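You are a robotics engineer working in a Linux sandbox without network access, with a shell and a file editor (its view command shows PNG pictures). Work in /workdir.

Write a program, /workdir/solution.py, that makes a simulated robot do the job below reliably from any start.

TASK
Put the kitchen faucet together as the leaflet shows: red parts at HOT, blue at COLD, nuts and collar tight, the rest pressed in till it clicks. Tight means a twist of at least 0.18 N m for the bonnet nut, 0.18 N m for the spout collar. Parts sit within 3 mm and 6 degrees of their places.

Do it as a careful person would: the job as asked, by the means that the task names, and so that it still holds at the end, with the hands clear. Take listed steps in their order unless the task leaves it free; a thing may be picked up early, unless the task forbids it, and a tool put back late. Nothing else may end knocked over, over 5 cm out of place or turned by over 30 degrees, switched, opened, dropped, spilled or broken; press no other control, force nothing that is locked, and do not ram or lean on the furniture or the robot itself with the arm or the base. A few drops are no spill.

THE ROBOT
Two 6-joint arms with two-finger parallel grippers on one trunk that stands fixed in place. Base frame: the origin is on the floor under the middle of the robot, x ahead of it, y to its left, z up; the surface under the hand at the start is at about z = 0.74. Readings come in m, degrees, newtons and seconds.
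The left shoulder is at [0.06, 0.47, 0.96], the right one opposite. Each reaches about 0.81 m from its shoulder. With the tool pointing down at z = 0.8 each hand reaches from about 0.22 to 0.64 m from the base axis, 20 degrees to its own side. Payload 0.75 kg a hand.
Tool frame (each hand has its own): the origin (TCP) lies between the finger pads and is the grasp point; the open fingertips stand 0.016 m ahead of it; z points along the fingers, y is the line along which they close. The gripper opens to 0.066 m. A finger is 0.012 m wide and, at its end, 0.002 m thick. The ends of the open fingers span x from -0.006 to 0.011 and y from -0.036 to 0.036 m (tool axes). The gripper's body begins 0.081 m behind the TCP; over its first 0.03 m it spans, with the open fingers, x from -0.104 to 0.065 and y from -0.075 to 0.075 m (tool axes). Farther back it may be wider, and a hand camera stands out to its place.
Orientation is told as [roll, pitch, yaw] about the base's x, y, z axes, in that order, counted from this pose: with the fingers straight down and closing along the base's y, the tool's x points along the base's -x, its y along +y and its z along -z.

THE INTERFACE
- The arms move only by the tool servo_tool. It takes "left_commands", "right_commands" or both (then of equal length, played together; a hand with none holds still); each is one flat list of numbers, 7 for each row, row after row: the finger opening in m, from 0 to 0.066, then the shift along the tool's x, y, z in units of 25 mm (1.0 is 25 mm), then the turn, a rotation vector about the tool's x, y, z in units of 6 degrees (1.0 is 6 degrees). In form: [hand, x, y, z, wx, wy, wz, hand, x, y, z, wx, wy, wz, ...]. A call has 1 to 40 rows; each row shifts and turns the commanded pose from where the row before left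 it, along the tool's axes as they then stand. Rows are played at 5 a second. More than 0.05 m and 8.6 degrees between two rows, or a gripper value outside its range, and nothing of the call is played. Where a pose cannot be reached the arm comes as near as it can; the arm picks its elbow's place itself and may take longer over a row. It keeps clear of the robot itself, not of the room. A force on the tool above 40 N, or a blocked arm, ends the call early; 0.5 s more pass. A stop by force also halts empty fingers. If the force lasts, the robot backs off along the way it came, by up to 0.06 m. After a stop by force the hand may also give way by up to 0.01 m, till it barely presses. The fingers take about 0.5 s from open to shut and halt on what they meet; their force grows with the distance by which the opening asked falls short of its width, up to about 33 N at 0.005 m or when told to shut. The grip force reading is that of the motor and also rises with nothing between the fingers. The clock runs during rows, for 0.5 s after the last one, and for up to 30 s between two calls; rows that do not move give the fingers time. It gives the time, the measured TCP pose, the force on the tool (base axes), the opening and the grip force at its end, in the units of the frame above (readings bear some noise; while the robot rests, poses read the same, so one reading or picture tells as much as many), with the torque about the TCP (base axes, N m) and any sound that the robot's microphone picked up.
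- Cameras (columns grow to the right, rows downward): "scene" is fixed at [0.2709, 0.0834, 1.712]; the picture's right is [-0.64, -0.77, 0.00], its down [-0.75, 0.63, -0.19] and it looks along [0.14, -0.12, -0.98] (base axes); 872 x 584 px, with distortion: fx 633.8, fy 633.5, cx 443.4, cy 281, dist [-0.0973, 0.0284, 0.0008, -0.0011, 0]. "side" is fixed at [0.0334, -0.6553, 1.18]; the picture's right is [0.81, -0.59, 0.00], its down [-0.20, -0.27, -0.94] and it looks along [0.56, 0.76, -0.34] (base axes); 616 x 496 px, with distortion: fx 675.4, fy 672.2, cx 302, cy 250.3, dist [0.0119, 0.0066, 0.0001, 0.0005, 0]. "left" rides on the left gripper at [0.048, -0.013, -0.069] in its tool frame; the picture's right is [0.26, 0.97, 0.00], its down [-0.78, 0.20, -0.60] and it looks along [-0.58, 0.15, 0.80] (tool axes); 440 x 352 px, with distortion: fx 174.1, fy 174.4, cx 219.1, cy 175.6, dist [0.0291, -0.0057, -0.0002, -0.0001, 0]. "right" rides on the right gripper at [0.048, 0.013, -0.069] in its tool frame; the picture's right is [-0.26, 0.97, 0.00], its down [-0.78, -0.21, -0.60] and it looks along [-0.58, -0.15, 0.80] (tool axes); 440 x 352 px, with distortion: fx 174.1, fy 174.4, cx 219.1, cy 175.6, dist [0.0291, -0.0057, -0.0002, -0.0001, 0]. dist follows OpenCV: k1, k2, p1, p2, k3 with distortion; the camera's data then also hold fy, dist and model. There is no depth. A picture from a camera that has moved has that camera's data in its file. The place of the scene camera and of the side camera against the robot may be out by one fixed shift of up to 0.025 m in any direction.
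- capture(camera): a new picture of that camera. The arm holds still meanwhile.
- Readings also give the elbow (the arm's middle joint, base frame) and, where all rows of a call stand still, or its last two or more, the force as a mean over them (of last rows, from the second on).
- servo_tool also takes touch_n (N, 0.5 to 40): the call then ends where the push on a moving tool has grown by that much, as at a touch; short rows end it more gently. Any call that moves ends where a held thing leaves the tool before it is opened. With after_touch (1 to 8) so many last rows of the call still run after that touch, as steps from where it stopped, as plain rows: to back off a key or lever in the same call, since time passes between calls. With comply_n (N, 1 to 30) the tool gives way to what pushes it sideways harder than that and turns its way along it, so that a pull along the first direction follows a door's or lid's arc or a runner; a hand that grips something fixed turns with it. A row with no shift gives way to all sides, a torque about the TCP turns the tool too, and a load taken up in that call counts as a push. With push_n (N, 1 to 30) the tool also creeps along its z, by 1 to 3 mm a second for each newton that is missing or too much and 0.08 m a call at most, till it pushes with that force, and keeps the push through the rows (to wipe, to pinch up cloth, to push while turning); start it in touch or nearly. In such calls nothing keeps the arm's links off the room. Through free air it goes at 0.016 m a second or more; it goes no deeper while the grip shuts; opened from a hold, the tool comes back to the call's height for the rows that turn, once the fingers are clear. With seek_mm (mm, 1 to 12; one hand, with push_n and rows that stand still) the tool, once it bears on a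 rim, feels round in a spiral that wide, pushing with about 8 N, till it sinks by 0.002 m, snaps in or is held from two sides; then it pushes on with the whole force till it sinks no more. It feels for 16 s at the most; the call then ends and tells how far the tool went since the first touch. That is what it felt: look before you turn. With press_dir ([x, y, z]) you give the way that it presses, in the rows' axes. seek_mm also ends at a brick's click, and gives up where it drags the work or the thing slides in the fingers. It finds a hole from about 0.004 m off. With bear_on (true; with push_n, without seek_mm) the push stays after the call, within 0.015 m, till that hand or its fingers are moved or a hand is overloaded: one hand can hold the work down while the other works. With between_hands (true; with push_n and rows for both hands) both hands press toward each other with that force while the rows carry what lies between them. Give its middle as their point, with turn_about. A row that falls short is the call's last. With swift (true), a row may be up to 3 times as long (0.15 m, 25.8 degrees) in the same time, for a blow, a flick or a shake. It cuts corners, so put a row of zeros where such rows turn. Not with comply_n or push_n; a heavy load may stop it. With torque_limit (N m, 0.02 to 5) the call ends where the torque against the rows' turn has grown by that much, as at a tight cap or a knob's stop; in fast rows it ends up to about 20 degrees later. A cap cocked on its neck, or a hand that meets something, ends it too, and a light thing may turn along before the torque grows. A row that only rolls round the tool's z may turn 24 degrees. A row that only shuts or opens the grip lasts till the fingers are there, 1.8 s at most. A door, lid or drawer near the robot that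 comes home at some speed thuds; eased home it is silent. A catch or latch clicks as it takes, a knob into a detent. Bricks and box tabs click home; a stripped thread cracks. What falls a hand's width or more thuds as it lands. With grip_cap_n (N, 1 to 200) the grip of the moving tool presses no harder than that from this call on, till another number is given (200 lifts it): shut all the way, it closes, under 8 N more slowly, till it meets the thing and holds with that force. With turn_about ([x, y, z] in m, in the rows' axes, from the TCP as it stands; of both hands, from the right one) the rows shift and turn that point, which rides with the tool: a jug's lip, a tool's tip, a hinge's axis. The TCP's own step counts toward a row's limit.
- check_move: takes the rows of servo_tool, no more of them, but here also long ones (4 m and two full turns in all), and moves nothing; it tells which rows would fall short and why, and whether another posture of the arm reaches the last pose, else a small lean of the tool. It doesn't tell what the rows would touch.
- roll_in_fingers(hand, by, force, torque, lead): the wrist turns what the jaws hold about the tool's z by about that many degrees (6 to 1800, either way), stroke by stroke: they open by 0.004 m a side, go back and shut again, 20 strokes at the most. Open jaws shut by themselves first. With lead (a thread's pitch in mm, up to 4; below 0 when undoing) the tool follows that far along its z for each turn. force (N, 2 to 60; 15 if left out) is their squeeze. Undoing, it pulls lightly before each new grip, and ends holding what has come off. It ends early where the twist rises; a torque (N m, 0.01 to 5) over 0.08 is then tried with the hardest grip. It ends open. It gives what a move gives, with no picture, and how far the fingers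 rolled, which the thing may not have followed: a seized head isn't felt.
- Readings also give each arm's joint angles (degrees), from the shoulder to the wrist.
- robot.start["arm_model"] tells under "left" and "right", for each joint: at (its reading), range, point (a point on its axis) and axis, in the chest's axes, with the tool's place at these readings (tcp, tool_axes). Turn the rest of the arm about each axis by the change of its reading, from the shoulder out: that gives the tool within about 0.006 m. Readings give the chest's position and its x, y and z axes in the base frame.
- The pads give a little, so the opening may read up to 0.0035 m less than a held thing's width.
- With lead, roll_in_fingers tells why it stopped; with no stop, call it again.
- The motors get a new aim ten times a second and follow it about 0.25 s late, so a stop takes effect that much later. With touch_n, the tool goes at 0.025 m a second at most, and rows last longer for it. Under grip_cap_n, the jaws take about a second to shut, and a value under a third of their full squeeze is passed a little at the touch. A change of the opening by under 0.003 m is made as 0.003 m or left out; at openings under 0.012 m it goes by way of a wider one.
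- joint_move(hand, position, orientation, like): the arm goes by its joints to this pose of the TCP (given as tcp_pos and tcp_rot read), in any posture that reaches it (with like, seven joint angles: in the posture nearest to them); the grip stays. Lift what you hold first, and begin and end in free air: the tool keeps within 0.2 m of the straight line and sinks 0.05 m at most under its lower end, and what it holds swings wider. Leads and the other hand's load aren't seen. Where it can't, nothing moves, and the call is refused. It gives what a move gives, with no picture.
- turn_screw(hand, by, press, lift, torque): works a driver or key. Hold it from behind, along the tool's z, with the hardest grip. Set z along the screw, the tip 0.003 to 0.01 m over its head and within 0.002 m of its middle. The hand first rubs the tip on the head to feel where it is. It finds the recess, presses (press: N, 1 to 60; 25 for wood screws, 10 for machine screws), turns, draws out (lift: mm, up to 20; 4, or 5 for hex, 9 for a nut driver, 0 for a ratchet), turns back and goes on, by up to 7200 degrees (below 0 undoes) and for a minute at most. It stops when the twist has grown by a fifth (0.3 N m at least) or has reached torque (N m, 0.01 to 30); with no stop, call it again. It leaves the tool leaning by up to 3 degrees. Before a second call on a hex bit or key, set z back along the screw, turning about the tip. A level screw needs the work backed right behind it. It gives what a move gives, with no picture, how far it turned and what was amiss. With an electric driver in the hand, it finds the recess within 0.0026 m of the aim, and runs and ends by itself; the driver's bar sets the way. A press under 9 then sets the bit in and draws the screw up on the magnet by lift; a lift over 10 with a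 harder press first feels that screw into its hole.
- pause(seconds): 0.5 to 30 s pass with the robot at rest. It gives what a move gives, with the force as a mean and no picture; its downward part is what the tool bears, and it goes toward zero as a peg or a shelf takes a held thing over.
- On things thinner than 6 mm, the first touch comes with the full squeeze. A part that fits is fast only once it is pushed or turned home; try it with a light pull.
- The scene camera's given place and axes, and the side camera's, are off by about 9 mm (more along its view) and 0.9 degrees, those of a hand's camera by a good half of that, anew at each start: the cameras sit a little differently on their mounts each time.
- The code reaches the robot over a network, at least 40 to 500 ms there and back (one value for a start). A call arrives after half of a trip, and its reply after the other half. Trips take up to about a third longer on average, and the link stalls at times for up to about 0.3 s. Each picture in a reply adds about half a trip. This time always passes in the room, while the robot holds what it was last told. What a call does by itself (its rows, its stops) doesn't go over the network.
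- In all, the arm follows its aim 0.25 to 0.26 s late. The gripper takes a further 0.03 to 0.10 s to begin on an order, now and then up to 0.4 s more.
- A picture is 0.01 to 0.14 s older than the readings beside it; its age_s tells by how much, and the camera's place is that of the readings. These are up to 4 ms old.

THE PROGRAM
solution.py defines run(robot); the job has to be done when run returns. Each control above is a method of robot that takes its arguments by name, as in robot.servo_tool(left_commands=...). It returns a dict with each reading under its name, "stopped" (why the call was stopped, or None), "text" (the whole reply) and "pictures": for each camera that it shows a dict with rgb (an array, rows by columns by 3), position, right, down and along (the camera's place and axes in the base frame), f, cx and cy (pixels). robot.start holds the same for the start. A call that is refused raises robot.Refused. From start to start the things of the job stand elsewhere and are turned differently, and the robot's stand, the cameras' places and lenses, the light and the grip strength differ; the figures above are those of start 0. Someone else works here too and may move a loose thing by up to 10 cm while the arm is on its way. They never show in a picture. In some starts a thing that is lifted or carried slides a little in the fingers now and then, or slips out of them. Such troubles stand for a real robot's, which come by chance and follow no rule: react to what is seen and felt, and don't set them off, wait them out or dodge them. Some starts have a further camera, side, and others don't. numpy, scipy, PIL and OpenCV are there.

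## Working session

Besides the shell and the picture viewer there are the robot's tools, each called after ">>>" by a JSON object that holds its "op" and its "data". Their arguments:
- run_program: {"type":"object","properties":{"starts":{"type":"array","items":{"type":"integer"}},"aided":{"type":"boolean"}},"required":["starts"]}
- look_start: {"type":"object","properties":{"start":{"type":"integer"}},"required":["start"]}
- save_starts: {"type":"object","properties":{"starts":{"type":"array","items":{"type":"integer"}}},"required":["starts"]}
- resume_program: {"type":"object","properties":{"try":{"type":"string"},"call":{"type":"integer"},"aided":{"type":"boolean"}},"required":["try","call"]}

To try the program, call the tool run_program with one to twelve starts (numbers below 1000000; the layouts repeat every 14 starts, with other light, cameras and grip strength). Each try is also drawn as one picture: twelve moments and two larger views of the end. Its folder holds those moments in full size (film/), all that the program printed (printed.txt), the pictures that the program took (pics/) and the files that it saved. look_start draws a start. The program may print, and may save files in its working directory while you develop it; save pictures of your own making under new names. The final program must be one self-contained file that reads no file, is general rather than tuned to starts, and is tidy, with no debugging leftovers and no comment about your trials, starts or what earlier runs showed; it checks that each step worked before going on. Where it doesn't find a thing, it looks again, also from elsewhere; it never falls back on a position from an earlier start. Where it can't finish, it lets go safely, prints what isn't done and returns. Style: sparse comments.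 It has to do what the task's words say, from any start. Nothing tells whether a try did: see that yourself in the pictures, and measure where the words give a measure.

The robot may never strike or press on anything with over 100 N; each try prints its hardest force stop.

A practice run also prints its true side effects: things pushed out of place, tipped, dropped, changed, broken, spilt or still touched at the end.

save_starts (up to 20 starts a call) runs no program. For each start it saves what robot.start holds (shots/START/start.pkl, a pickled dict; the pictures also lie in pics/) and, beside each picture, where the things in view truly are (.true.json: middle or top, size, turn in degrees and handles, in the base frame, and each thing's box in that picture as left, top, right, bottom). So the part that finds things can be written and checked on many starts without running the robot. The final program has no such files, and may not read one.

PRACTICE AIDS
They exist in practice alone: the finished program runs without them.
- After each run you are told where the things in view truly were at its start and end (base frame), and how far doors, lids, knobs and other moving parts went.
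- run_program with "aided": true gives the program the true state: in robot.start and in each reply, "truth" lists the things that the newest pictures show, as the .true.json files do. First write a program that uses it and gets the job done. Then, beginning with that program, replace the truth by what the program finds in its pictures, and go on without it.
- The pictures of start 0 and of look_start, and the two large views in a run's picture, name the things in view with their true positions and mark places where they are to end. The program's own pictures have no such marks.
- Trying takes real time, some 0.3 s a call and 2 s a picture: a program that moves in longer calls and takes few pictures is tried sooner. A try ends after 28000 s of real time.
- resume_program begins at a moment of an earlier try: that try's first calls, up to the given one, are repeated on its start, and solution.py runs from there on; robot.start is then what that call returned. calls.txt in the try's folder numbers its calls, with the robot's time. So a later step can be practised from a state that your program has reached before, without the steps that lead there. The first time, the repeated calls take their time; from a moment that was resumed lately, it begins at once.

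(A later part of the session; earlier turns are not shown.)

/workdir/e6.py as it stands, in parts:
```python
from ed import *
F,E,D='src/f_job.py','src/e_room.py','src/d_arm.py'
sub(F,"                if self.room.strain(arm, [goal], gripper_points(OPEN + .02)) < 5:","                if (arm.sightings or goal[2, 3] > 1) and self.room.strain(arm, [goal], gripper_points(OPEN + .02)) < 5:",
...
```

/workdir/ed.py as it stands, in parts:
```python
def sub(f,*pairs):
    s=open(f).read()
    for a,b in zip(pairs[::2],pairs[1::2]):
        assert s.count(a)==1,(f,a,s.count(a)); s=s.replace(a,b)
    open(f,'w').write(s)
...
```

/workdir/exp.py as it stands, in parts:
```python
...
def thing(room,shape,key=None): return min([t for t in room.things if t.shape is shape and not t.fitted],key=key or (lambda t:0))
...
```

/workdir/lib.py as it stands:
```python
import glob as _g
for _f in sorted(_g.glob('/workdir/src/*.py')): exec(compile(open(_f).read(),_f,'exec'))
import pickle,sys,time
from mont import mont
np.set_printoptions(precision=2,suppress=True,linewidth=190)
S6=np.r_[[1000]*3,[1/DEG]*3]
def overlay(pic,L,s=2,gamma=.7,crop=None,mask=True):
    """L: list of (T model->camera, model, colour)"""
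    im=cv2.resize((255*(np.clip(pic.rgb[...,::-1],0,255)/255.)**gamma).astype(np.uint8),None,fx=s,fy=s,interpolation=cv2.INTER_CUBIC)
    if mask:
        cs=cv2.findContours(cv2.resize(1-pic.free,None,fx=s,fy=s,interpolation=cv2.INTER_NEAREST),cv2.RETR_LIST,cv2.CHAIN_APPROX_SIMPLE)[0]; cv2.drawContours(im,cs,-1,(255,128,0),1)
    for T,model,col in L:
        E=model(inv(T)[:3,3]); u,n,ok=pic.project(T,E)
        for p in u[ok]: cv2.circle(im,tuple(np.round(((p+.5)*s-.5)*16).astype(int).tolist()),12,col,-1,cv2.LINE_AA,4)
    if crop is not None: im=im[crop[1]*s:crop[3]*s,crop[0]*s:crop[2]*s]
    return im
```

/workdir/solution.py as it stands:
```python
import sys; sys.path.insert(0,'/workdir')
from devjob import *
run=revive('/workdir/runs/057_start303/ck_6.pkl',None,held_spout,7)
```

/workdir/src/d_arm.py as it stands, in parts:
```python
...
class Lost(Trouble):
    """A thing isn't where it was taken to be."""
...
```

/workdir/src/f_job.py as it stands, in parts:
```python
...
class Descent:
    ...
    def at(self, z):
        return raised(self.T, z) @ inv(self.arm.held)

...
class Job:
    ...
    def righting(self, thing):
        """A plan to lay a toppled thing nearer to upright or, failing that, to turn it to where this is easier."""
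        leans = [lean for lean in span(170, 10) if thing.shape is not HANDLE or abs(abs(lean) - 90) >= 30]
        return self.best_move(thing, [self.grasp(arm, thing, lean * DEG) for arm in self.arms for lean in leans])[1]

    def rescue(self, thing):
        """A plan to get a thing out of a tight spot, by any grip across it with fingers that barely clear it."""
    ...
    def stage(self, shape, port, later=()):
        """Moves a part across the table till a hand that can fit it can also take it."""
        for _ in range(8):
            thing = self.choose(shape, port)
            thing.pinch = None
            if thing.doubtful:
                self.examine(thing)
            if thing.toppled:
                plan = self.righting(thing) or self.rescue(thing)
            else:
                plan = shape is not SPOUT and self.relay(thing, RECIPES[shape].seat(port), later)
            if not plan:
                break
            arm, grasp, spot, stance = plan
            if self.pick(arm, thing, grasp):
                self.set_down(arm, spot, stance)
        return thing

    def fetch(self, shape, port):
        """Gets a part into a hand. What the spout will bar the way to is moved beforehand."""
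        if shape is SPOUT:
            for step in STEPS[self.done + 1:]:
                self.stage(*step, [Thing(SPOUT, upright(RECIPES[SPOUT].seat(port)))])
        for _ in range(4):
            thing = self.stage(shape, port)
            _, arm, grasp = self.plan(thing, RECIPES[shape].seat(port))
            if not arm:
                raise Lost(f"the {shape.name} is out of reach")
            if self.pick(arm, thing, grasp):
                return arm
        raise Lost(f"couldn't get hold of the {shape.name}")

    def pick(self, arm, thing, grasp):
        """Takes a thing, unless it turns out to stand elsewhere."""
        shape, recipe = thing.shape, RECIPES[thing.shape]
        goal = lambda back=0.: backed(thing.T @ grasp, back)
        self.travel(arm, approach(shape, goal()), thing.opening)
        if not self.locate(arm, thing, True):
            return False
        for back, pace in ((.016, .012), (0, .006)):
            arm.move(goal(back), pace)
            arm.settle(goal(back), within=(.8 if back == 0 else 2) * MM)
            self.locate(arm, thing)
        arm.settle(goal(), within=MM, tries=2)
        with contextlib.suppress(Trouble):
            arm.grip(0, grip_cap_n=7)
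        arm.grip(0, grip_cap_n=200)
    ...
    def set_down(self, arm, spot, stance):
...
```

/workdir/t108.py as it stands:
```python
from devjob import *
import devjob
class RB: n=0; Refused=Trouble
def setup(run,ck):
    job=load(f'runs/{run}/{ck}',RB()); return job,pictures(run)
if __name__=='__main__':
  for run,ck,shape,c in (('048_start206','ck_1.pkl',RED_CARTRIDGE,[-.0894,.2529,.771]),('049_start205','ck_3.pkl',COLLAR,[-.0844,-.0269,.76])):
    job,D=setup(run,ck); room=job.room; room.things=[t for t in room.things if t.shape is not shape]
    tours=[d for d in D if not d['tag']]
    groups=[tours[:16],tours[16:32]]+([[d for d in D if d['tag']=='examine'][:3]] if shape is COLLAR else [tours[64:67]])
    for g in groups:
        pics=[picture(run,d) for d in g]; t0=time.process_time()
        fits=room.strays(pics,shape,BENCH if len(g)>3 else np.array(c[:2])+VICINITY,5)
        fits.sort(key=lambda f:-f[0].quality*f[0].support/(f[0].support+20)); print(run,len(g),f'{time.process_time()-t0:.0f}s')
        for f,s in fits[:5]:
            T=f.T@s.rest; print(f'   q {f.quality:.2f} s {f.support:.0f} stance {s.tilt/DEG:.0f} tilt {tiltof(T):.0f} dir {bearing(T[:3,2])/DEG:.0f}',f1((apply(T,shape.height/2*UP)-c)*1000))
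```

```bash
cd /workdir && cat t126.py devjob.py stub.sh build.sh o.sh ed.py
```

```text
from t124 import *
def data(f): j=json.load(open(f+'.json')); j=j.get('camera',j); j['rgb']=np.array(Image.open(f+'.png').convert('RGB')); return j
def views_for(c):
    pics=[picture(c['run'],d) for d in c['g']]; tool=pics[0].T@inv(c['g'][0]['eye'])
    if c['scene']: p=Picture(data(c['scene'][0])); p.T=c['scene'][1]; pics.append(p)
    return [(p,inv(tool)@p.T) for p in pics],tool
def resettled(views,model,held):
    grip=pose(apply(inv(held),PAD)[2]*UP); pads=inv(held)@pose(PAD,expm([np.pi/2,0,0]))
    cov=adjoint(pads)@spread([2,2,.3],[.6,.6,3])@adjoint(pads).T+spread(.01,[.01,.01,3])
    swivels=pads@lattice([0],[0],[0],span(12*DEG,3*DEG))@inv(pads)
    moves=(swivels[:,None]@lattice([0],span(.003,.003),np.arange(.008,-.061,-.004),span(12*DEG,4*DEG))).reshape(-1,4,4)
    return search(views,model,held,cov,moves,int(sys.argv[2]),float(sys.argv[3]),(4,3,2,1.5,1.5),200),Fit(views,model,held,cov)
if __name__=='__main__':
  C=pickle.load(open('spouts.pkl','rb')); rnd=np.random.default_rng(int(sys.argv[1])); bad=0; t0=time.process_time()
  for c in C:
    views,tool=views_for(c); H=inv(tool)@c['T']; real=c['run'].startswith('058')
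    pads=inv(H)@pose(PAD,expm([np.pi/2,0,0])); s,sw,sp=(0,0,0) if real else (rnd.uniform(0,.05),rnd.normal(0,5)*DEG,rnd.normal(0,5)*DEG)
    H0=H@pads@upright(0,sw)@inv(pads)@upright(s*UP,sp)
    if not real: views[0][0].free[:45]=0
    f,loc=resettled(views,BARE_SPOUT,H0); T=tool@f.T; e=(T[:3,3]-c['T'][:3,3]-c['err'])*1000; ey=yawof(T)-c['yaw']
    b=norm(e[:2])>5 or abs(e[2])>4 or abs(ey)>4; bad+=b
    if b or real: print(c['run'],c['n'],f'pert {s*1000:.0f} {sw/DEG:.0f} {sp/DEG:.0f} | err',f1(e),f'yaw {ey:.1f} tilt {tiltof(T):.0f}/{c["tilt"]:.0f} score {f.score:.0f} local {loc.score:.0f}','BAD'*int(b))
  print(bad,len(C),(time.process_time()-t0)/len(C))
from dev import *
import json,functools
from PIL import Image
NAMES={'red valve cartridge':RED_CARTRIDGE,'blue valve cartridge':BLUE_CARTRIDGE,'red index button':RED_BUTTON,'blue index button':BLUE_BUTTON,'bonnet nut':NUT,'spout collar':COLLAR,'cross handle':HANDLE,'spout bushing':BUSHING,'spout board':SPOUT_BOARD,'cartridge board':CARTRIDGE_BOARD,'gooseneck spout':SPOUT}
class DevStop(Exception): pass
G=dict(job=None,rb=None,B=None,pics=[],depth=0)
def true_base(arms):
    l,r=[apply(pose(a.errors[:3])@a.base,a.points[1]) for a in arms]; d=l-r
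    return upright((l+r)/2*[1,1,0],np.arctan2(d[1],d[0])-np.pi/2)@pose([-.06,0,0])
def f1(x): return '['+' '.join(f'{v:.1f}' for v in np.ravel(x))+']'
def yawof(T): return np.degrees(logm(T[:3,:3])[2])
def tiltof(T): return np.degrees(np.arccos(np.clip(T[2,2],-1,1)))
def tru(shape,p):
    rb=G['rb']; B=G['B'] if G['B'] is not None else true_base(G['job'].arms)
    c=[t for t in rb.truth or [] if NAMES.get(t['name']) is shape]
    if not c: return ''
    pos=lambda t:apply(B@upright([*t['centre'][:2],t['foot_top_z'][0]],(t['yaw']+90)*DEG),[.0565*(shape is SPOUT),0,0])
    if c[0]['tilt']>20 and len(c)==1: return f"| true centre {f1(apply(B,c[0]['centre'])*1000)} tilt {c[0]['tilt']}"
    t=min(c,key=lambda t:norm(pos(t)-p))
    return f"| true-est {f1((pos(t)-p)*1000)} yaw {t['yaw']+90:.0f} tilt {t['tilt']}"
def log(*a): rb=G['rb']; say(rb.n,f't{rb.time:.0f}',*a)
def state(a): return f"{a.side[0]} F{f1(a.force)} Mz {a.torque[2]:.2f} w {a.width*1000:.1f}"
def partstate(a):
    T=a.tool@a.held; port=min((HOT,MIDDLE,COLD),key=lambda c:norm((T[:3,3]-c)[:2]))+PORT_TOP*UP
    return f"foot{f1((T[:3,3]-port)*1000)} tilt{f1(np.degrees(T[:2,2]))}"+(f" yaw {yawof(T):.1f}" if a.thing.shape.period else '')
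def hook(cls,name,after=None,before=None):
    f=getattr(cls,name)
    @functools.wraps(f)
    def g(*a,**k):
        if G['rb'] is None: return f(*a,**k)
        c=before(*a,**k) if before else None
        r=f(*a,**k)
        if after: after(r,c,*a,**k)
        return r
    setattr(cls,name,g)
_read=Arm.read
def read_more(a,reply):
    _read(a,reply); get=lambda n:np.array(reply[f"{a.side}_{n}"],float)
    a.squeeze=float(get("gripper_force")); a.force=a.base[:3,:3]@get("mean force" if f"{a.side}_mean force" in reply else "force"); a.reply=reply
Arm.read=read_more
def note(pic,L):
    if G['pics']: G['pics'][-1]['L']+=L
def a_look(pic,c,a): G['pics'].append(dict(n=G['rb'].n,side=a.side,T=pic.T,eye=a.eye,w=a.width,L=[],tag='',q=a.q,held=a.held if a.thing else None)); 
hook(Arm,'look',a_look)
def a_reg(ok,T0,a,pic,model=None):
    P=next(P for P in G['pics'][::-1] if P['q'] is pic.q or (P['q']==pic.q).all()); P['T']=pic.T; P['ok']=ok; G['reg']='reg'+(f1((untwist(inv(T0)@pic.T)*S6)[:3]) if ok else '-')
hook(Arm,'register',a_reg,lambda a,pic,model=None:pic.T)
def shname(s): return next(k for k,v in SHAPES.items() if v is s)
def mark(tag,*L):
    P=G['pics'][-1]; P['tag']=tag; P['L']+=[(shname(s),T) for s,T in L]
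_fu=fit_upright
def b_loc(job,a,th,wide=False): G['fits']=[]; return th.T
def a_loc(d,T0,job,a,th,wide=False):
    f=min(G["fits"],key=lambda f:norm((f.T@th.stance.rest-th.T)[:3,3])); mark('locate',(th.shape,th.T))
    log('  locate',G['reg'],f'q {f.quality:.2f} s {f.support:.0f} alt',f1([10*g.quality for g in G['fits'] if norm(g.T-f.T)>.004 and g.quality>.25]),'d',f1((untwist(inv(T0)@th.T)*S6)[[0,1,5]]),tru(th.shape,th.p))
import lib
def fit_upright_logged(*a):
    f=_fu(*a); G.setdefault('fits',[]).append(f); return f
lib.__dict__['fit_upright']=fit_upright_logged
hook(Job,'locate',a_loc,b_loc)
def a_insp(f,h0,job,a,w=None):
    T=a.tool@a.held; f=G['last_fit']
    for P in G['pics'][-1-bool(w):]: P['tag']='inspect'; P['L'].append((shname(BARE_SPOUT if a.thing.shape is SPOUT else a.thing.shape),T))
    log('  inspect'+'-SLID'*bool(norm((inv(G['g0'])@a.gripped)[:2,2:])>1e-6),G['reg'],f'q {f.quality:.2f} s {f.support:.0f} d',f1((np.r_[apply(a.held,RECIPES[a.thing.shape].grip*UP)-apply(h0,RECIPES[a.thing.shape].grip*UP),logm(a.held[:3,:3]@h0[:3,:3].T)])*S6),f'w {a.width*1000:.1f}',partstate(a),tru(a.thing.shape,T[:3,3]))
hook(Job,'inspect',a_insp,lambda job,a,w=None:(G.__setitem__('g0',a.gripped),a.held)[1])
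hook(Arm,'seek',lambda r,c,a:log('   SEEK',str(G['rb'].log[-2][-1]['stopped'])[30:70],state(a),partstate(a),a.sounds))
def a_find(path,t0,rm):
    if len(rm.nodes)>2 or not path: log('  way',rm.arm.side[0],len(path),'rows',len(rm.nodes),'nodes',len(rm.edges),'edges',f'{time.process_time()-t0:.1f}s','toll',f'{rm.toll(path).max():.1f}' if path else '-')
hook(Roadmap,'find',a_find,lambda rm:time.process_time())
_search=search
def search_logged(*a,**k):
    G['last_fit']=f=_search(*a,**k); return f
lib.__dict__['search']=search_logged
def a_check(r,c,job,a,th,port): mark('check',(th.shape,th.T)); log('  CHECK',th.shape.name,G['reg'],f'rise {(r if r is not None else np.nan)*1000:.1f} q {G["last_fit"].quality:.2f} yaw {yawof(th.T):.1f}',tru(th.shape,port+UP*(PORT_TOP+RECIPES[th.shape].home)))
hook(Job,'check',a_check)
def b_pick(job,a,th,g):
    T=th.T@g; log(' pick',a.side,th.shape.name,f1(th.p*1000),f'az {np.degrees(np.arctan2(-T[1,1]*0-T[0,1],T[1,1])):.0f} lean {np.degrees(np.arccos(-T[2,2])):.0f} strain {job.room.strain(a,[T],gripper_points(RECIPES[th.shape].opening),th):.1f}')
hook(Job,'pick',None,b_pick)
hook(Arm,'jump',None,lambda a,q:log('   STOP',str(a.reply['stopped'])[:110],a.reply.get('heard') or '') if a.reply.get('stopped') and 'sank' not in str(a.reply['stopped']) else None)
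hook(Job,'set_down',lambda r,c,job,a,s,st:log(' set down'),lambda job,a,s,st:log(' set_down',f1(s*1000),'tilt',round(st.tilt/DEG)))
hook(Job,'berth',lambda r,c,*a,**k:G.__setitem__('berth',r))
hook(Job,'strokes',lambda r,c,*a:log('  strokes',r[0].side,np.degrees(r[1]).round(),np.degrees(r[2][[0,-1]]).round()))
lib.__dict__['print']=lambda *a:log('TROUBLE',*[str(x)[:200] for x in a]) if G['rb'] else print(*a)
def a_follow(r,c,a,path,load=None,tip=None,**k):
    if load is not None and a.thing and norm((a.tool@a.held)[:2,3]*[1,0])<.01 and abs((a.tool@a.held)[1,3])<.12: log(f'   push {norm(a.load):.0f}',state(a),partstate(a),a.reply.get('heard') or '')
    elif load is not None and not a.thing and a.opening==0: G.setdefault('mz',[]).append(f"{a.torque[2]*100:.0f}"+(a.reply.get('heard') or '')); G['last']=state(a)
    elif G.get('mz'): log('   stroke',' '.join(G.pop('mz')),G['last'])
    elif a.reply.get('heard'): log('   heard',a.reply['heard'])
hook(Arm,'follow',a_follow)
hook(Arm,'follow',lambda r,c,a,path,load=None,tip=None,**k:G.setdefault('moves',[]).append(dict(n=G['rb'].n,side=a.side,q0=c[0],aim0=c[1],goal=path[-1],prev=path[-2] if len(path)>1 else c[0],rows=len(path),aim=a.aim,q=a.q,rub=a.rub,heft=a.heft(a.q),load=load is not None,held=a.thing.shape.name if a.thing else '',w=a.width)),lambda a,*x,**k:(a.q,a.aim))
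hook(Arm,'grip',lambda r,c,a,o,**k:log('  grip',state(a),a.squeeze,a.reply.get('heard') or '') if o==0 and k.get('grip_cap_n')==200 else None)
def a_stock(r,c,room,pics):
    job=G['job']; rb=G['rb']
    log('stock',len(pics),'pics:',', '.join(f"{t.shape.name} {f1(t.p*1000)}"+(f" TILT {tiltof(t.T):.0f}" if t.toppled else '') for t in room.things if t.state!=FITTED))
    if G['B'] is not None and rb.truth:
        seen={(t['name'],tuple(t['centre'][:2])):t for l in rb.log[-36:] for t in l[-1].get('truth') or []}
        log('TRUTH',', '.join(f"{t['name']} {f1(apply(G['B'],t['centre'])*1000)} t{t['tilt']}" for t in seen.values() if t['name'] in NAMES))
        G['stocks']=G.get('stocks',0)+1
        if G['stocks']>G.get('most',8): G['stocks']=0; raise DevStop('dev: enough surveys')
    if G['B'] is None and rb.truth:
        B=true_base(job.arms); seen={(t['name'],tuple(t['centre'][:2])):t for l in rb.log[-40:] for t in l[-1].get('truth') or []}; P=[];Q=[]
        for t in seen.values():
            sh=NAMES.get(t['name'])
            for th in room.things:
                if th.shape is sh and isinstance(sh,Part) and sh is not SPOUT and norm((apply(B,t['centre'])-th.p)[:2])<.02: P.append(t['centre'][:2]); Q.append(th.p[:2])
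        P,Q=np.array(P),np.array(Q); z=lambda X:(X-X.mean(0))@[1,1j]; ang=np.angle((z(Q)*z(P).conj()).sum()); R=expm(UP*ang); G['B']=pose(np.r_[Q.mean(0),0]-R@np.r_[P.mean(0),0],R); log('B',f1(G['B'][:3,3]*1000),np.degrees(ang).round(1))
hook(Room,'take_stock',a_stock)
def save(name):
    job=G['job']; rb=G['rb']
    P(open(f'ck_{name}.pkl','wb')).dump((rb.n,[{k:v for k,v in a.__dict__.items() if k!='robot'} for a in job.arms],dict(room=job.room,done=job.done,B=G['B'],rest={k:v for k,v in job.__dict__.items() if k not in('arms','room','done','arm','faults','robot')})))
def b_build(job,shape,port): G['stocks']=0; save(job.done); log('STEP',job.done,shape.name,f'cpu {time.process_time():.0f}')
def load(path,rb):
    arms,ex=restore(path,rb); job=Job.__new__(Job); job.__dict__.update(ex.get('rest',{})); job.arm=None; job.robot=rb; job.arms,job.room,job.done=arms,ex['room'],ex['done']; G['B']=ex['B']
    job.faults=(Trouble,getattr(rb,'Refused',Trouble)); job.__dict__.setdefault('surveys',1); job.room.__dict__.setdefault('missed',[]); job.room.__dict__.setdefault('bare',0*CELLS)
    for a in arms:
        a.__dict__.setdefault('failures',[])
        if isinstance(a.sightings,list): a.sightings={tuple(q):(s,w) for q,s,w in a.sightings}
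    for t in job.room.things: t.__dict__.setdefault('state',FITTED if t.__dict__.get('fitted') else LOOSE); t.__dict__.setdefault('home',False); t.__dict__.setdefault('doubtful',False); t.__dict__.setdefault('stance',t.shape); t.__dict__.setdefault('toppled',False); t.__dict__.setdefault('pinch',None)
    return job
def final():
    rb=G['rb']
    if not rb.truth: return
    T={}
    for c in('scene','left','right'):
        for t in rb.capture(camera=c).get('truth') or []: T[t['name'],tuple(t['centre'])]=t
    rb.truth=list(T.values()); bad=[]
    for sh,port in STEPS:
        s=tru(sh,port+UP*(PORT_TOP+RECIPES[sh].home)); say('FINAL',sh.name,s)
def dump():
    pickle.dump(G.pop('moves',[]),open('moves.pkl','wb')); pickle.dump(G['pics'],open('pics.pkl','wb')); pickle.dump([(n,name,{a:b for a,b in k.items() if not a.endswith('commands')},r) for n,name,k,r in G['rb'].log],open('log.pkl','wb'))
def driver(ck=None,upto=len(STEPS),only=None,prep=None,most=8):
    G['most']=most
    def run(robot):
        rb=Proxy(robot); LOG[0]=None; G.update(rb=rb,B=None,pics=[]); t0=time.process_time()
        try:
            if ck:
                job=G['job']=load(ck,rb)
                for a in job.arms: a.read(robot.start) if a.side+'_tcp_pos' in robot.start else None
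            else:
                job=G['job']=Job(rb); job.begin()
            try:
                for i in range(job.done,upto):
                    if prep: prep(job,i)
                    if only is None or i in only: b_build(job,*STEPS[i]); job.persist(STEPS[i][0].name,job.build,*STEPS[i])
                    job.done+=1
                save(job.done)
            except (Trouble,robot.Refused,DevStop) as t: log('GAVE UP',t); print('GAVE UP',t)
            job.leave(); final(); log('END done',job.done,f'cpu {time.process_time()-t0:.0f}'); print('done',job.done)
        except Exception: say(traceback.format_exc()); print(traceback.format_exc()[-500:])
        finally: dump()
    return run
def picture(run,d):
    f=d['file']; j=json.load(open(f+'.json')); j=j.get('camera',j); j['rgb']=np.array(Image.open(f+'.png').convert('RGB')); p=Picture(j); p.T=d['T']
    for h in gripper_hulls(d['w']): p.cover(apply(inv(d['eye']),h))
    return p

def pictures(run):
    import glob
    D=pickle.load(open(f'/workdir/runs/{run}/pics.pkl','rb'))
    F=sorted((f[:-5] for f in glob.glob(f'/workdir/runs/{run}/pics/*.json') if f.endswith(('left.json','right.json')) and not os.path.basename(f).startswith('000')),key=lambda f:int(os.path.basename(f).split('_')[0]))
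    if not glob.glob(f'/workdir/runs/{run}/pics/000*'): F=next(F[k:] for k in (0,1,2) if all(f.endswith(d['side']) for d,f in zip(D,F[k:])))
    for d,f in zip(D,F): d['file']=f; assert f.endswith(d['side']),(d['n'],f)
    return D

def shift(job,shape,spot,k=0):
    th=[t for t in job.room.things if t.shape is shape and t.state==LOOSE][k]; spot=np.array([*spot,TABLE])
    s,arm,grasp=job.plan(th,spot,shape); log('DEV shift',shape.name,s)
    if arm and job.pick(arm,th,grasp): job.set_down(arm,spot,shape)
hook(Job,'tamp',lambda r,c,job,th,port:log('  tamped',r),lambda job,th,port:log(' TAMP'))
hook(Descent,'push',lambda r,c,d,z,force=0:None if d.arm.thing else log(f'   tamp {force}',state(d.arm),f'level {d.level*1000:.1f}',d.arm.sounds))
hook(Job,'overhead',lambda r,c,job:(G.setdefault('scenes',[]).append((G['rb'].n,r.T if r else None)),None if r else log('  no overhead')))
def a_exam(r,c,job,th):
    for P in G['pics'][c:]: P['tag']='examine'; P['L'].append((shname(th.stance),th.T@inv(th.stance.rest)))
    log('  EXAMINE',th.shape.name,len(G['pics'])-c,'views -> stance',round(th.stance.tilt/DEG),'tilt',round(tiltof(th.T)),f1(th.p*1000),tru(th.shape,th.p))
hook(Job,'examine',a_exam,lambda job,th:len(G['pics']))

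def revive(ck,shape,prep=None,upto=len(STEPS)):
    """Goes on from a moment of an unaided try, with the calibration of an aided one."""
    def p(job,i):
        if not G.get('revived'):
            G['revived']=1
            for a in job.arms: a.opening=0 if prep is held_spout and a.side=="right" else a.width if a.width>.01 else .04; a.jump(a.q)
            if shape: next(t for t in job.room.things if t.shape is shape and t.state==LOOSE).state=LOST
            if prep: prep(job)
    G['revived']=0
    return driver(ck,upto,prep=p,most=4)

def seated_handle(job):
    a=job.arms[1]; th=next(t for t in job.room.things if t.shape is HANDLE and t.state==LOOSE); r=RECIPES[HANDLE]
    th.lay(upright(COLD+(PORT_TOP+r.rest)*UP),HANDLE); th.state,th.home=SEATED,False; job.arm=a
    a.held=inv(backed(a.tool,-.03))@th.T
def by_start(cases):
    def run(robot):
        p=np.array(robot.start['pictures']['scene']['position']) if 'scene' in robot.start.get('pictures',{}) else None
        key=open('/workdir/case.txt').read().split()
        open('/workdir/case.txt','w').write(' '.join(key[1:]))
        cases[key[0]]()(robot)
    return run

_servo=Arm.servo
def servo_drop(a,numbers,**o):
    n=len(numbers)//7
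    if a.thing is None or G.get('fuse') is None or o: return _servo(a,numbers,**o)
    if G['fuse']>=n-1: G['fuse']-=n-1; return _servo(a,numbers,**o)
    k,G['fuse']=G['fuse'],None; rows=np.reshape(numbers,(-1,7))[:k+3].copy(); rows[k:,0]=min(a.width+.006,OPEN)
    rows=np.r_[rows,[[rows[-1,0],0,0,0,0,0,0]]*2]
    _servo(a,rows.ravel().tolist()); r=dict(_servo(a,[0.]*21)); r['stopped']='dev drop'; a.reply=r
    G['dropped']=f1((a.tool@a.held)[:3,3]*1000); G['arming']=None; G['dropcall']=G['rb'].n; return r
Arm.servo=servo_drop
_pick=Job.pick
def pick_drop(job,a,th,g):
    if G.get('arming') is th.shape: G['fuse']=G['fuse0']
    try: return _pick(job,a,th,g)
    finally:
        if G.get('dropped'): G['arming']=None
Job.pick=pick_drop
_back=Job.back_out
def back_save(job,a):
    _back(job,a)
    if G.get('dropcall') and a is job.arms[1]: G.pop('dropcall'); save(f'd{job.done}'); log('SAVED',f'ck_d{job.done}.pkl call',G['rb'].n)
Job.back_out=back_save
def carry(job,shape,port):
    for arm in job.arms:
        if arm.thing and (arm.thing.shape is not shape or arm.thing.toppled or arm.thing.pinch): job.put_aside(arm)
    arm=next((a for a in job.arms if a.thing),None) or job.fetch(shape,port); r=RECIPES[shape]
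    strain,yaw=job.berth(arm,arm.thing,inv(arm.held),r.seat(port))
    if strain==np.inf: job.put_aside(arm); raise Trouble('askew')
    if G.get('dropped'): job.inspect(arm); T=arm.tool@arm.held; log('HELD',tru(shape,T[:3,3]),'est tilt',round(tiltof(T)))
    else: job.travel(arm,Descent(arm,upright(port+PORT_TOP*UP,yaw)).at(r.hover+.018)); G['fuse']=None
    job.put_aside(arm)
def where(shape):
    out=set()
    for l in G['rb'].log[G['mark']:G['mark']+45]:
        for t in l[-1].get('truth') or []:
            if NAMES.get(t['name']) is shape: out.add(f"{f1(np.round(apply(G['B'],t['centre'])*1000))}t{t['tilt']}".replace('.0',''))
    return ' '.join(sorted(out)[:3])
def dropper(steps=(0,1,2,3,4,7,9,10),ck=None,span=(6,30),real=False,seed=0):
    def run(robot):
        rb=Proxy(robot); LOG[0]=None; G.update(rb=rb,B=None,pics=[],most=4,dropped=None,arming=None,fuse=None)
        rnd=np.random.default_rng(seed+int(abs(np.sum(robot.start['left_joint angles']))*1000))
        try:
            if ck:
                job=G['job']=load(ck,rb)
                for a in job.arms: a.read(robot.start) if a.side+'_tcp_pos' in robot.start else None
            else: job=G['job']=Job(rb); job.begin()
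            for j,i in enumerate(steps):
                shape,port=STEPS[i]; job.done=i; t0=rb.time; G['stocks']=0; log('STEP',i,shape.name)
                G.update(arming=shape,fuse0=int(rnd.integers(*span)),dropped=None,fuse=None)
                if ck and j==0: G.update(arming=None,dropped='(before)')
                troubles=[]; n0=len(rb.log)
                try: job.persist(shape.name,job.build if real else lambda *a:carry(job,*a),shape,port); res='OK'
                except (Trouble,robot.Refused,DevStop) as t: res='FAIL '+str(t)[:40]
                G['mark']=next((k+3 for k in range(n0,len(rb.log)) if rb.log[k][2].get('left_commands',rb.log[k][2].get('right_commands'))==[0.]*21 and k>n0+12),n0)
                line=f"{i} {shape.name} fuse {G['fuse0']} at {G['dropped']} -> {res} {rb.time-t0:.0f}s"; log('RESULT',line); print(line)
                if res!='OK':
                    if real: break
                    G.update(arming=None,fuse=None); job.leave()
                    for t in job.room.things:
                        if t.shape is shape and t.state==LOST: t.state=LOOSE
                    if sum(t.shape is shape for t in job.room.things)<STOCK[shape]: STOCK[shape]-=1
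            job.leave(); log('END')
        except Exception: say(traceback.format_exc()); print(traceback.format_exc()[-500:])
        finally: dump(); STOCK.update(STOCK0)
    return run
STOCK0=dict(STOCK)
def held_spout(job):
    a=job.arms[1]; th=next(t for t in job.room.things if t.shape is SPOUT); a.opening=0
    a.thing,th.state=th,HELD; a.held=a.gripped=pickle.load(open('/workdir/H303.pkl','rb'))
    next(t for t in job.room.things if t.shape is BLUE_BUTTON).T=upright([-.167,.021,TABLE])
    job.inspect(a); G['rb'].pause(seconds=10); job.inspect(a)
#!/bin/sh
cd /workdir && printf "import sys; sys.path.insert(0,'/workdir')\nfrom devjob import *\nrun=${2:-driver}($1)\n" > solution.py
#!/bin/sh
cd /workdir && cat src/*.py > solution.py && python -c "import ast;ast.parse(open('solution.py').read())" && wc -l solution.py
d=$(ls -d runs/* | tail -1); [ -n "$2" ] && d=runs/$2; echo $d; sed 's/  */ /g; s/\[ /[/g; s/ \]/]/g' $d/out.txt | tail -n +${1:-1} | cut -c1-${W:-260}
def sub(f,*pairs):
    s=open(f).read()
    for a,b in zip(pairs[::2],pairs[1::2]):
        assert s.count(a)==1,(f,a,s.count(a)); s=s.replace(a,b)
    open(f,'w').write(s)
def between(f,a,b,new):
    s=open(f).read(); assert s.count(a)==1,(a,s.count(a)); i=s.index(a); j=s.index(b,i+1) if b else len(s); open(f,'w').write(s[:i]+new+s[j:])
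```

```bash
cd /workdir && cat runs/056_start305/printed.txt | cut -c1-200 | head -20; grep -n -i "left the\|slip\|thud\|heard\|stopped" runs/056_start305/calls.txt | head; sed -n 1,5p runs/056_start305/calls.txt | cut -c1-200; wc -l runs/056_start305/calls.txt; ls runs/057_start305 runs/057_start303; cat t124.py | head -40; cat dev.py
```

```text
blue cartridge: stopped in row 9 (right hand): the held thing left the tool; the commanded pose is now the measured one
blue cartridge: the blue cartridge is out of reach
blue cartridge: the blue cartridge is out of reach
blue cartridge: the blue cartridge is out of reach
blue cartridge: the blue cartridge is out of reach
blue cartridge: the blue cartridge is out of reach
blue cartridge: the blue cartridge is out of reach
blue cartridge: the blue cartridge is out of reach
blue cartridge: the blue cartridge is out of reach
blue cartridge: the blue cartridge is out of reach
blue cartridge: given up
Not fitted: blue cartridge, spout collar, bonnet nut, bonnet nut, spout, cross handle, cross handle, red button, blue button
1 1.5 s joint_move
2 2.9 s joint_move
3 4.5 s joint_move
4 6.0 s joint_move
5 8.9 s servo_tool
503 runs/056_start305/calls.txt
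runs/057_start303:
calls.txt
ck_0.pkl
ck_1.pkl
ck_2.pkl
ck_3.pkl
ck_4.pkl
ck_5.pkl
ck_6.pkl
ck_7.pkl
film
film.png
log.pkl
moves.pkl
out.txt
pics
pics.pkl
printed.txt
solution.py

runs/057_start305:
calls.txt
ck_0.pkl
ck_1.pkl
ck_2.pkl
ck_3.pkl
ck_4.pkl
ck_5.pkl
ck_6.pkl
ck_7.pkl
film
film.png
log.pkl
moves.pkl
out.txt
pics
pics.pkl
printed.txt
solution.py
from t108 import *
import re,glob
def cases(run):
    D=pictures(run); cur=None; out=[]
    for l in open(f'runs/{run}/out.txt'):
        m=re.search(r' pick (\w+) ([a-z ]+) \[',l)
        if m: cur=m[2]
        if 'STEP 6' in l and run.startswith('058') or run.startswith('058') and l.startswith('711'): cur='spout'
        m=re.search(r'^(\d+) .*inspect(-SLID)? .*foot\[([^\]]*)\].*true-est \[([^\]]*)\] yaw (-?\d+) tilt (\d+)',l)
        if m and cur=='spout':
            n=int(m[1]); g=[d for d in D if n-2<=d['n']<=n and d['tag']=='inspect']
            if g and g[-1]['side']=='right': g=g[-1:]
            if g and g[0]['side']=='right': out.append(dict(run=run,n=n,g=g,err=np.array(m[4].split(),float)/1000,yaw=float(m[5]),tilt=float(m[6]),T=g[0]['L'][0][1]))
    return out
if __name__=='__main__':
  zs=np.arange(-.03,.0301,.002)
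  for run in ['058_start303','057_start305','057_start303']+[r[5:] for r in sorted(glob.glob('runs/044_start*'))]:
    for c in cases(run)[:4 if run<'05' and 0 else 3]:
        pics=[picture(run,d) for d in c['g']]; T=c['T']; out=[]
        for k in range(1,len(pics)+1):
            views=[(p,p.T) for p in pics[:k]]
            g=pose(.085*UP); cov=adjoint(g)@spread([1,2,1],[2,1,3])@adjoint(g).T
            fits=[Fit(views,SPOUT,T@pose(z*UP),cov,(3,2,1.5,1.5)) for z in zs]; f=max(fits,key=lambda f:f.score)
            far=max((x for x in fits if abs(x.T[2,3]-f.T[2,3])>.006),key=lambda f:f.score)
            out.append(f'{(f.T[2,3]-T[2,3]-c["err"][2])*1000:5.1f} ({f.score:.0f}/{far.score:.0f})')
        print(run,c['n'],f"est err {-c['err'][2]*1000:5.1f} | bend err",*out)
from lib import *
import os,traceback
class Proxy:
    def __init__(s,robot): s._r=robot; s.start=robot.start; s.Refused=robot.Refused; s.n=0; s.log=[]; s.truth=robot.start.get('truth'); s.time=0
    def __getattr__(s,name):
        def f(**k):
            s.n+=1
            r=getattr(s._r,name)(**k)
            if r.get('truth'): s.truth=r['truth']
            s.time=r.get('time',s.time)
            s.log.append((s.n,name,k,{a:b for a,b in r.items() if a not in('pictures',)}))
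            return r
        return f
LOG=[None]
def say(*a):
    if LOG[0] is None: LOG[0]=open('out.txt','w')
    print(*a,file=LOG[0],flush=True)
def extras(r): return {k:str(v)[:110] for k,v in r.items() if not k.startswith(('left_','right_','chest','text','truth','pictures','time','stops so','stopped in')) and 'joints allow' not in k and v is not None}
def show(a,tag='',goal=None):
    T=a.tool; say(a.robot.n,f't{a.robot.time:.0f}',tag,a.side[0],'p',(T[:3,3]*1000).round(1) if goal is None else (a.miss(goal)*S6).round(1),'F',a.force.round(1),'M',a.torque.round(2),'w',round(a.width*1000,1),a.squeeze,'lag',np.degrees(a.q-a.aim).round(1),extras(a.reply) or '')
SHAPES={k:v for k,v in globals().items() if isinstance(v,(Part,Board))}
SHAPES.update({f'{k}{s.tilt/DEG:.0f}'+'b'*(i==2 and v is HANDLE):s for k,v in list(SHAPES.items()) for i,s in enumerate(STANCES.get(v,[])) if s is not v})
SHAPES.update({f'{k}{n}{i}':s for k,v in list(SHAPES.items()) for n,D in (('L',LEANINGS),('B',BRINKS)) for i,s in enumerate(D.get(v,[]))})
SHAPES['HELD_SPOUT']=BARE_SPOUT
class P(pickle.Pickler):
    def persistent_id(s,o): return next((k for k,v in SHAPES.items() if v is o),None)
class U(pickle.Unpickler):
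    def persistent_load(s,k): return SHAPES[k]
    def find_class(s,m,n):
        if n in('Proxy','Robot') or m=='__main__': return type('Stub',(),{})
        return super().find_class(m,n)
def checkpoint(name,arms,**extra):
    rb=arms[0].robot
    P(open(f'ck_{name}.pkl','wb')).dump((rb.n,[{k:v for k,v in a.__dict__.items() if k!='robot'} for a in arms],extra)); say('CHECKPOINT',name,rb.n)
def restore(path,rb):
    n,ds,extra=U(open(path,'rb')).load(); rb.n=n; arms=[]
    for d in ds: a=Arm.__new__(Arm); a.__dict__.update(d); a.robot=rb; arms.append(a); a.__dict__.setdefault('load',np.zeros(6))
    return arms,extra
SHOTS=[]
def keep(pic,a,tag,**k): SHOTS.append(dict(tag=tag,side=a.side if a else None,pic=slim(pic),tool=a.tool if a else None,eye=a.eye if a else None,w=a.width if a else None,truth=a.robot.truth if a else None,**k))
def slim(pic): d=dict(pic.__dict__); d.pop('known',0); d['rgb']=d['rgb'].astype(np.float16); d['free']=d['free'].copy(); return d
def fat(d): p=Picture.__new__(Picture); p.__dict__.update(d); p.rgb=p.rgb.astype(np.float32); return p
def shots(run):
    S=pickle.load(open(f'/workdir/runs/{run}/shots.pkl','rb'))
    for s in S: s['pic']=fat(s['pic'])
    return S
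def harness(f):
    def run(robot):
        rb=Proxy(robot); LOG[0]=None; SHOTS.clear()
        try: f(rb)
        except Exception: say(traceback.format_exc()); print(traceback.format_exc()[-600:])
        finally: pickle.dump(SHOTS,open('shots.pkl','wb')); pickle.dump(rb.log,open('log.pkl','wb'))
    return run
```

```bash
cd /workdir && sed -n 100,175p runs/056_start305/calls.txt | tr '\n' ';' | sed 's/servo_tool/S/g; s/capture/C/g; s/joint_move/J/g; s/ s / /g'; echo; grep -n "STEP" runs/057_start305/out.txt
```

```text
100 211.2 S;101 213.3 S;102 213.4 C;103 219.9 S;104 220.1 C;105 221.9 S;106 222.1 C;107 224.0 S;108 225.1 S;109 225.2 C;110 228.2 S;111 229.5 S;112 231.2 S;113 232.8 S;114 233.2 C;115 239.1 S;116 239.3 C;117 241.5 S;118 242.6 S;119 243.7 S;120 244.9 S;121 246.0 S;122 247.1 S;123 248.3 S;124 249.8 S;125 251.9 S;126 258.5 S;127 262.0 S;128 262.2 C;129 264.1 S;130 264.2 C;131 266.0 S;132 266.1 C;133 269.1 S;134 270.4 S;135 272.6 S;136 274.4 S;137 274.6 C;138 278.4 S;139 279.3 J;140 281.4 S;141 283.7 S;142 287.2 S;143 290.0 S;144 290.1 C;145 294.8 S;146 294.9 C;147 301.6 S;148 301.7 C;149 305.2 S;150 305.3 C;151 309.2 S;152 309.3 C;153 314.5 S;154 314.7 C;155 318.7 S;156 318.9 C;157 320.9 S;158 321.0 C;159 325.7 S;160 328.4 S;161 328.6 C;162 333.0 S;163 333.1 C;164 339.8 S;165 340.0 C;166 343.4 S;167 343.6 C;168 347.4 S;169 347.6 C;170 352.9 S;171 353.0 C;172 357.0 S;173 357.2 C;174 359.9 S;175 360.1 C;
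3:39 t83 STEP 0 spout bushing cpu 25
23:69 t162 STEP 1 red cartridge cpu 47
41:105 t216 STEP 2 blue cartridge cpu 52
69:155 t298 STEP 3 spout collar cpu 60
119:353 t634 STEP 4 bonnet nut cpu 70
148:481 t857 STEP 5 bonnet nut cpu 77
184:653 t1163 STEP 6 spout cpu 87
```

```bash
cd /workdir && python - <<'EOF'
from ed import *
F='src/f_job.py'
sub(F,'''            if not arm:
                raise Lost(f"the {shape.name} is out of reach")
            if self.pick(arm, thing, grasp):
                return arm
        raise Lost(f"couldn't get hold of the {shape.name}")
''','''            if not arm:
                self.make_room(thing)
            elif self.pick(arm, thing, grasp):
                return arm
        raise Lost(f"couldn't get hold of the {shape.name}")

    def make_room(self, thing):
        """Moves a neighbour away from a thing that no hand can get at."""
        apart = lambda t: norm((t.place - thing.place)[:2, 3])
        for other in sorted((t for t in self.room.things if t.state == LOOSE and t.shape in STANCES), key=apart):
            if other is not thing and apart(other) < .08:
                plan = self.righting(other) or self.rescue(other)
                if plan:
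                    return self.shift(other, *plan)
        raise Lost(f"the {thing.shape.name} is out of reach")

    def shift(self, thing, arm, grasp, spot, stance):
        if self.pick(arm, thing, grasp):
            self.set_down(arm, spot, stance)
''',
'''            arm, grasp, spot, stance = plan
            if self.pick(arm, thing, grasp):
                self.set_down(arm, spot, stance)
        return thing
''','''            self.shift(thing, *plan)
        return thing
''',
'''"""A plan to lay a toppled thing nearer to upright or, failing that, to turn it to where this is easier."""''',
'''"""A plan to put a thing down in the open as upright as can be, or else turned to where it's easier to right."""''')
EOF
awk 'length>130{print FILENAME": "FNR": "length}' src/*.py
```

```text
src/c_models.py: 283: 132
```

```bash
cd /workdir && sed -n 283p src/c_models.py && cat lib.py | head -20 && ./stub.sh "'/workdir/runs/057_start305/ck_2.pkl',BLUE_CARTRIDGE,None,3" revive && cat solution.py
```

```text
           [(17, 18.2, ANY, ROUND), (8.55, 16.8, ANY, ROUND), (18.9, 1.2, BRASS, NEAR)], [(18.9, 2, 15, BRASS)], bores=(14.4, 8.55))
import glob as _g
for _f in sorted(_g.glob('/workdir/src/*.py')): exec(compile(open(_f).read(),_f,'exec'))
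import pickle,sys,time
from mont import mont
np.set_printoptions(precision=2,suppress=True,linewidth=190)
S6=np.r_[[1000]*3,[1/DEG]*3]
def overlay(pic,L,s=2,gamma=.7,crop=None,mask=True):
    """L: list of (T model->camera, model, colour)"""
    im=cv2.resize((255*(np.clip(pic.rgb[...,::-1],0,255)/255.)**gamma).astype(np.uint8),None,fx=s,fy=s,interpolation=cv2.INTER_CUBIC)
    if mask:
        cs=cv2.findContours(cv2.resize(1-pic.free,None,fx=s,fy=s,interpolation=cv2.INTER_NEAREST),cv2.RETR_LIST,cv2.CHAIN_APPROX_SIMPLE)[0]; cv2.drawContours(im,cs,-1,(255,128,0),1)
    for T,model,col in L:
        E=model(inv(T)[:3,3]); u,n,ok=pic.project(T,E)
        for p in u[ok]: cv2.circle(im,tuple(np.round(((p+.5)*s-.5)*16).astype(int).tolist()),12,col,-1,cv2.LINE_AA,4)
    if crop is not None: im=im[crop[1]*s:crop[3]*s,crop[0]*s:crop[2]*s]
    return im
import sys; sys.path.insert(0,'/workdir')
from devjob import *
run=revive('/workdir/runs/057_start305/ck_2.pkl',BLUE_CARTRIDGE,None,3)
```

>>> {"op": "resume_program", "data": {"try": "056_start305", "call": 140, "aided": true}}

```text
start 305: the program ran to its end; ended at 1011 s after 301 calls; force stops 0; side effects: none; picture: runs/059_start305/film.png
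truly, at the start (base frame, m): red valve cartridge middle [0.4, 0.24, 0.772], turned -93.0 degrees; blue valve cartridge middle [0.455, 0.238, 0.772], turned -93.0 degrees; spout bushing middle [0.353, -0.278, 0.778], turned -88.0 degrees; bonnet nut middle [0.414, 0.085, 0.749], turned -97.0 degrees; bonnet nut middle [0.307, 0.006, 0.749], turned -70.0 degrees; cross handle middle [0.407, -0.078, 0.756], turned -75.0 degrees; cross handle middle [0.316, -0.15, 0.756], turned -89.0 degrees; red index button middle [0.505, 0.235, 0.76], turned -93.0 degrees; blue index button middle [0.55, 0.233, 0.76], turned -93.0 degrees; spout collar middle [0.41, 0.02, 0.752], turned -56.0 degrees; gooseneck spout middle [0.446, -0.241, 0.852], turned -88.0 degrees; cartridge board middle [0.473, 0.237, 0.749], turned -93.0 degrees; spout board middle [0.428, -0.259, 0.762], turned -88.0 degrees; faucet leaflet middle [0.719, 0.031, 0.873], turned -94.0 degrees
truly, at the end (base frame, m): red valve cartridge middle [0.51, 0.102, 0.838], turned -112.0 degrees; blue valve cartridge middle [0.51, -0.102, 0.838], turned 74.0 degrees; spout bushing middle [0.51, 0.0, 0.829], turned -150.0 degrees; bonnet nut middle [0.414, 0.085, 0.749], turned -97.0 degrees; bonnet nut middle [0.307, 0.006, 0.749], turned -70.0 degrees; cross handle middle [0.408, -0.078, 0.756], turned -75.0 degrees; cross handle middle [0.302, -0.083, 0.756], turned -76.0 degrees; red index button middle [0.504, 0.235, 0.76], turned -92.0 degrees; blue index button middle [0.549, 0.233, 0.76], turned -92.0 degrees; spout collar middle [0.41, 0.02, 0.752], turned -56.0 degrees; gooseneck spout middle [0.445, -0.241, 0.852], turned -88.0 degrees; spout board middle [0.427, -0.26, 0.762], turned -88.0 degrees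; cartridge board middle [0.472, 0.236, 0.749], turned -92.0 degrees
done 3
```

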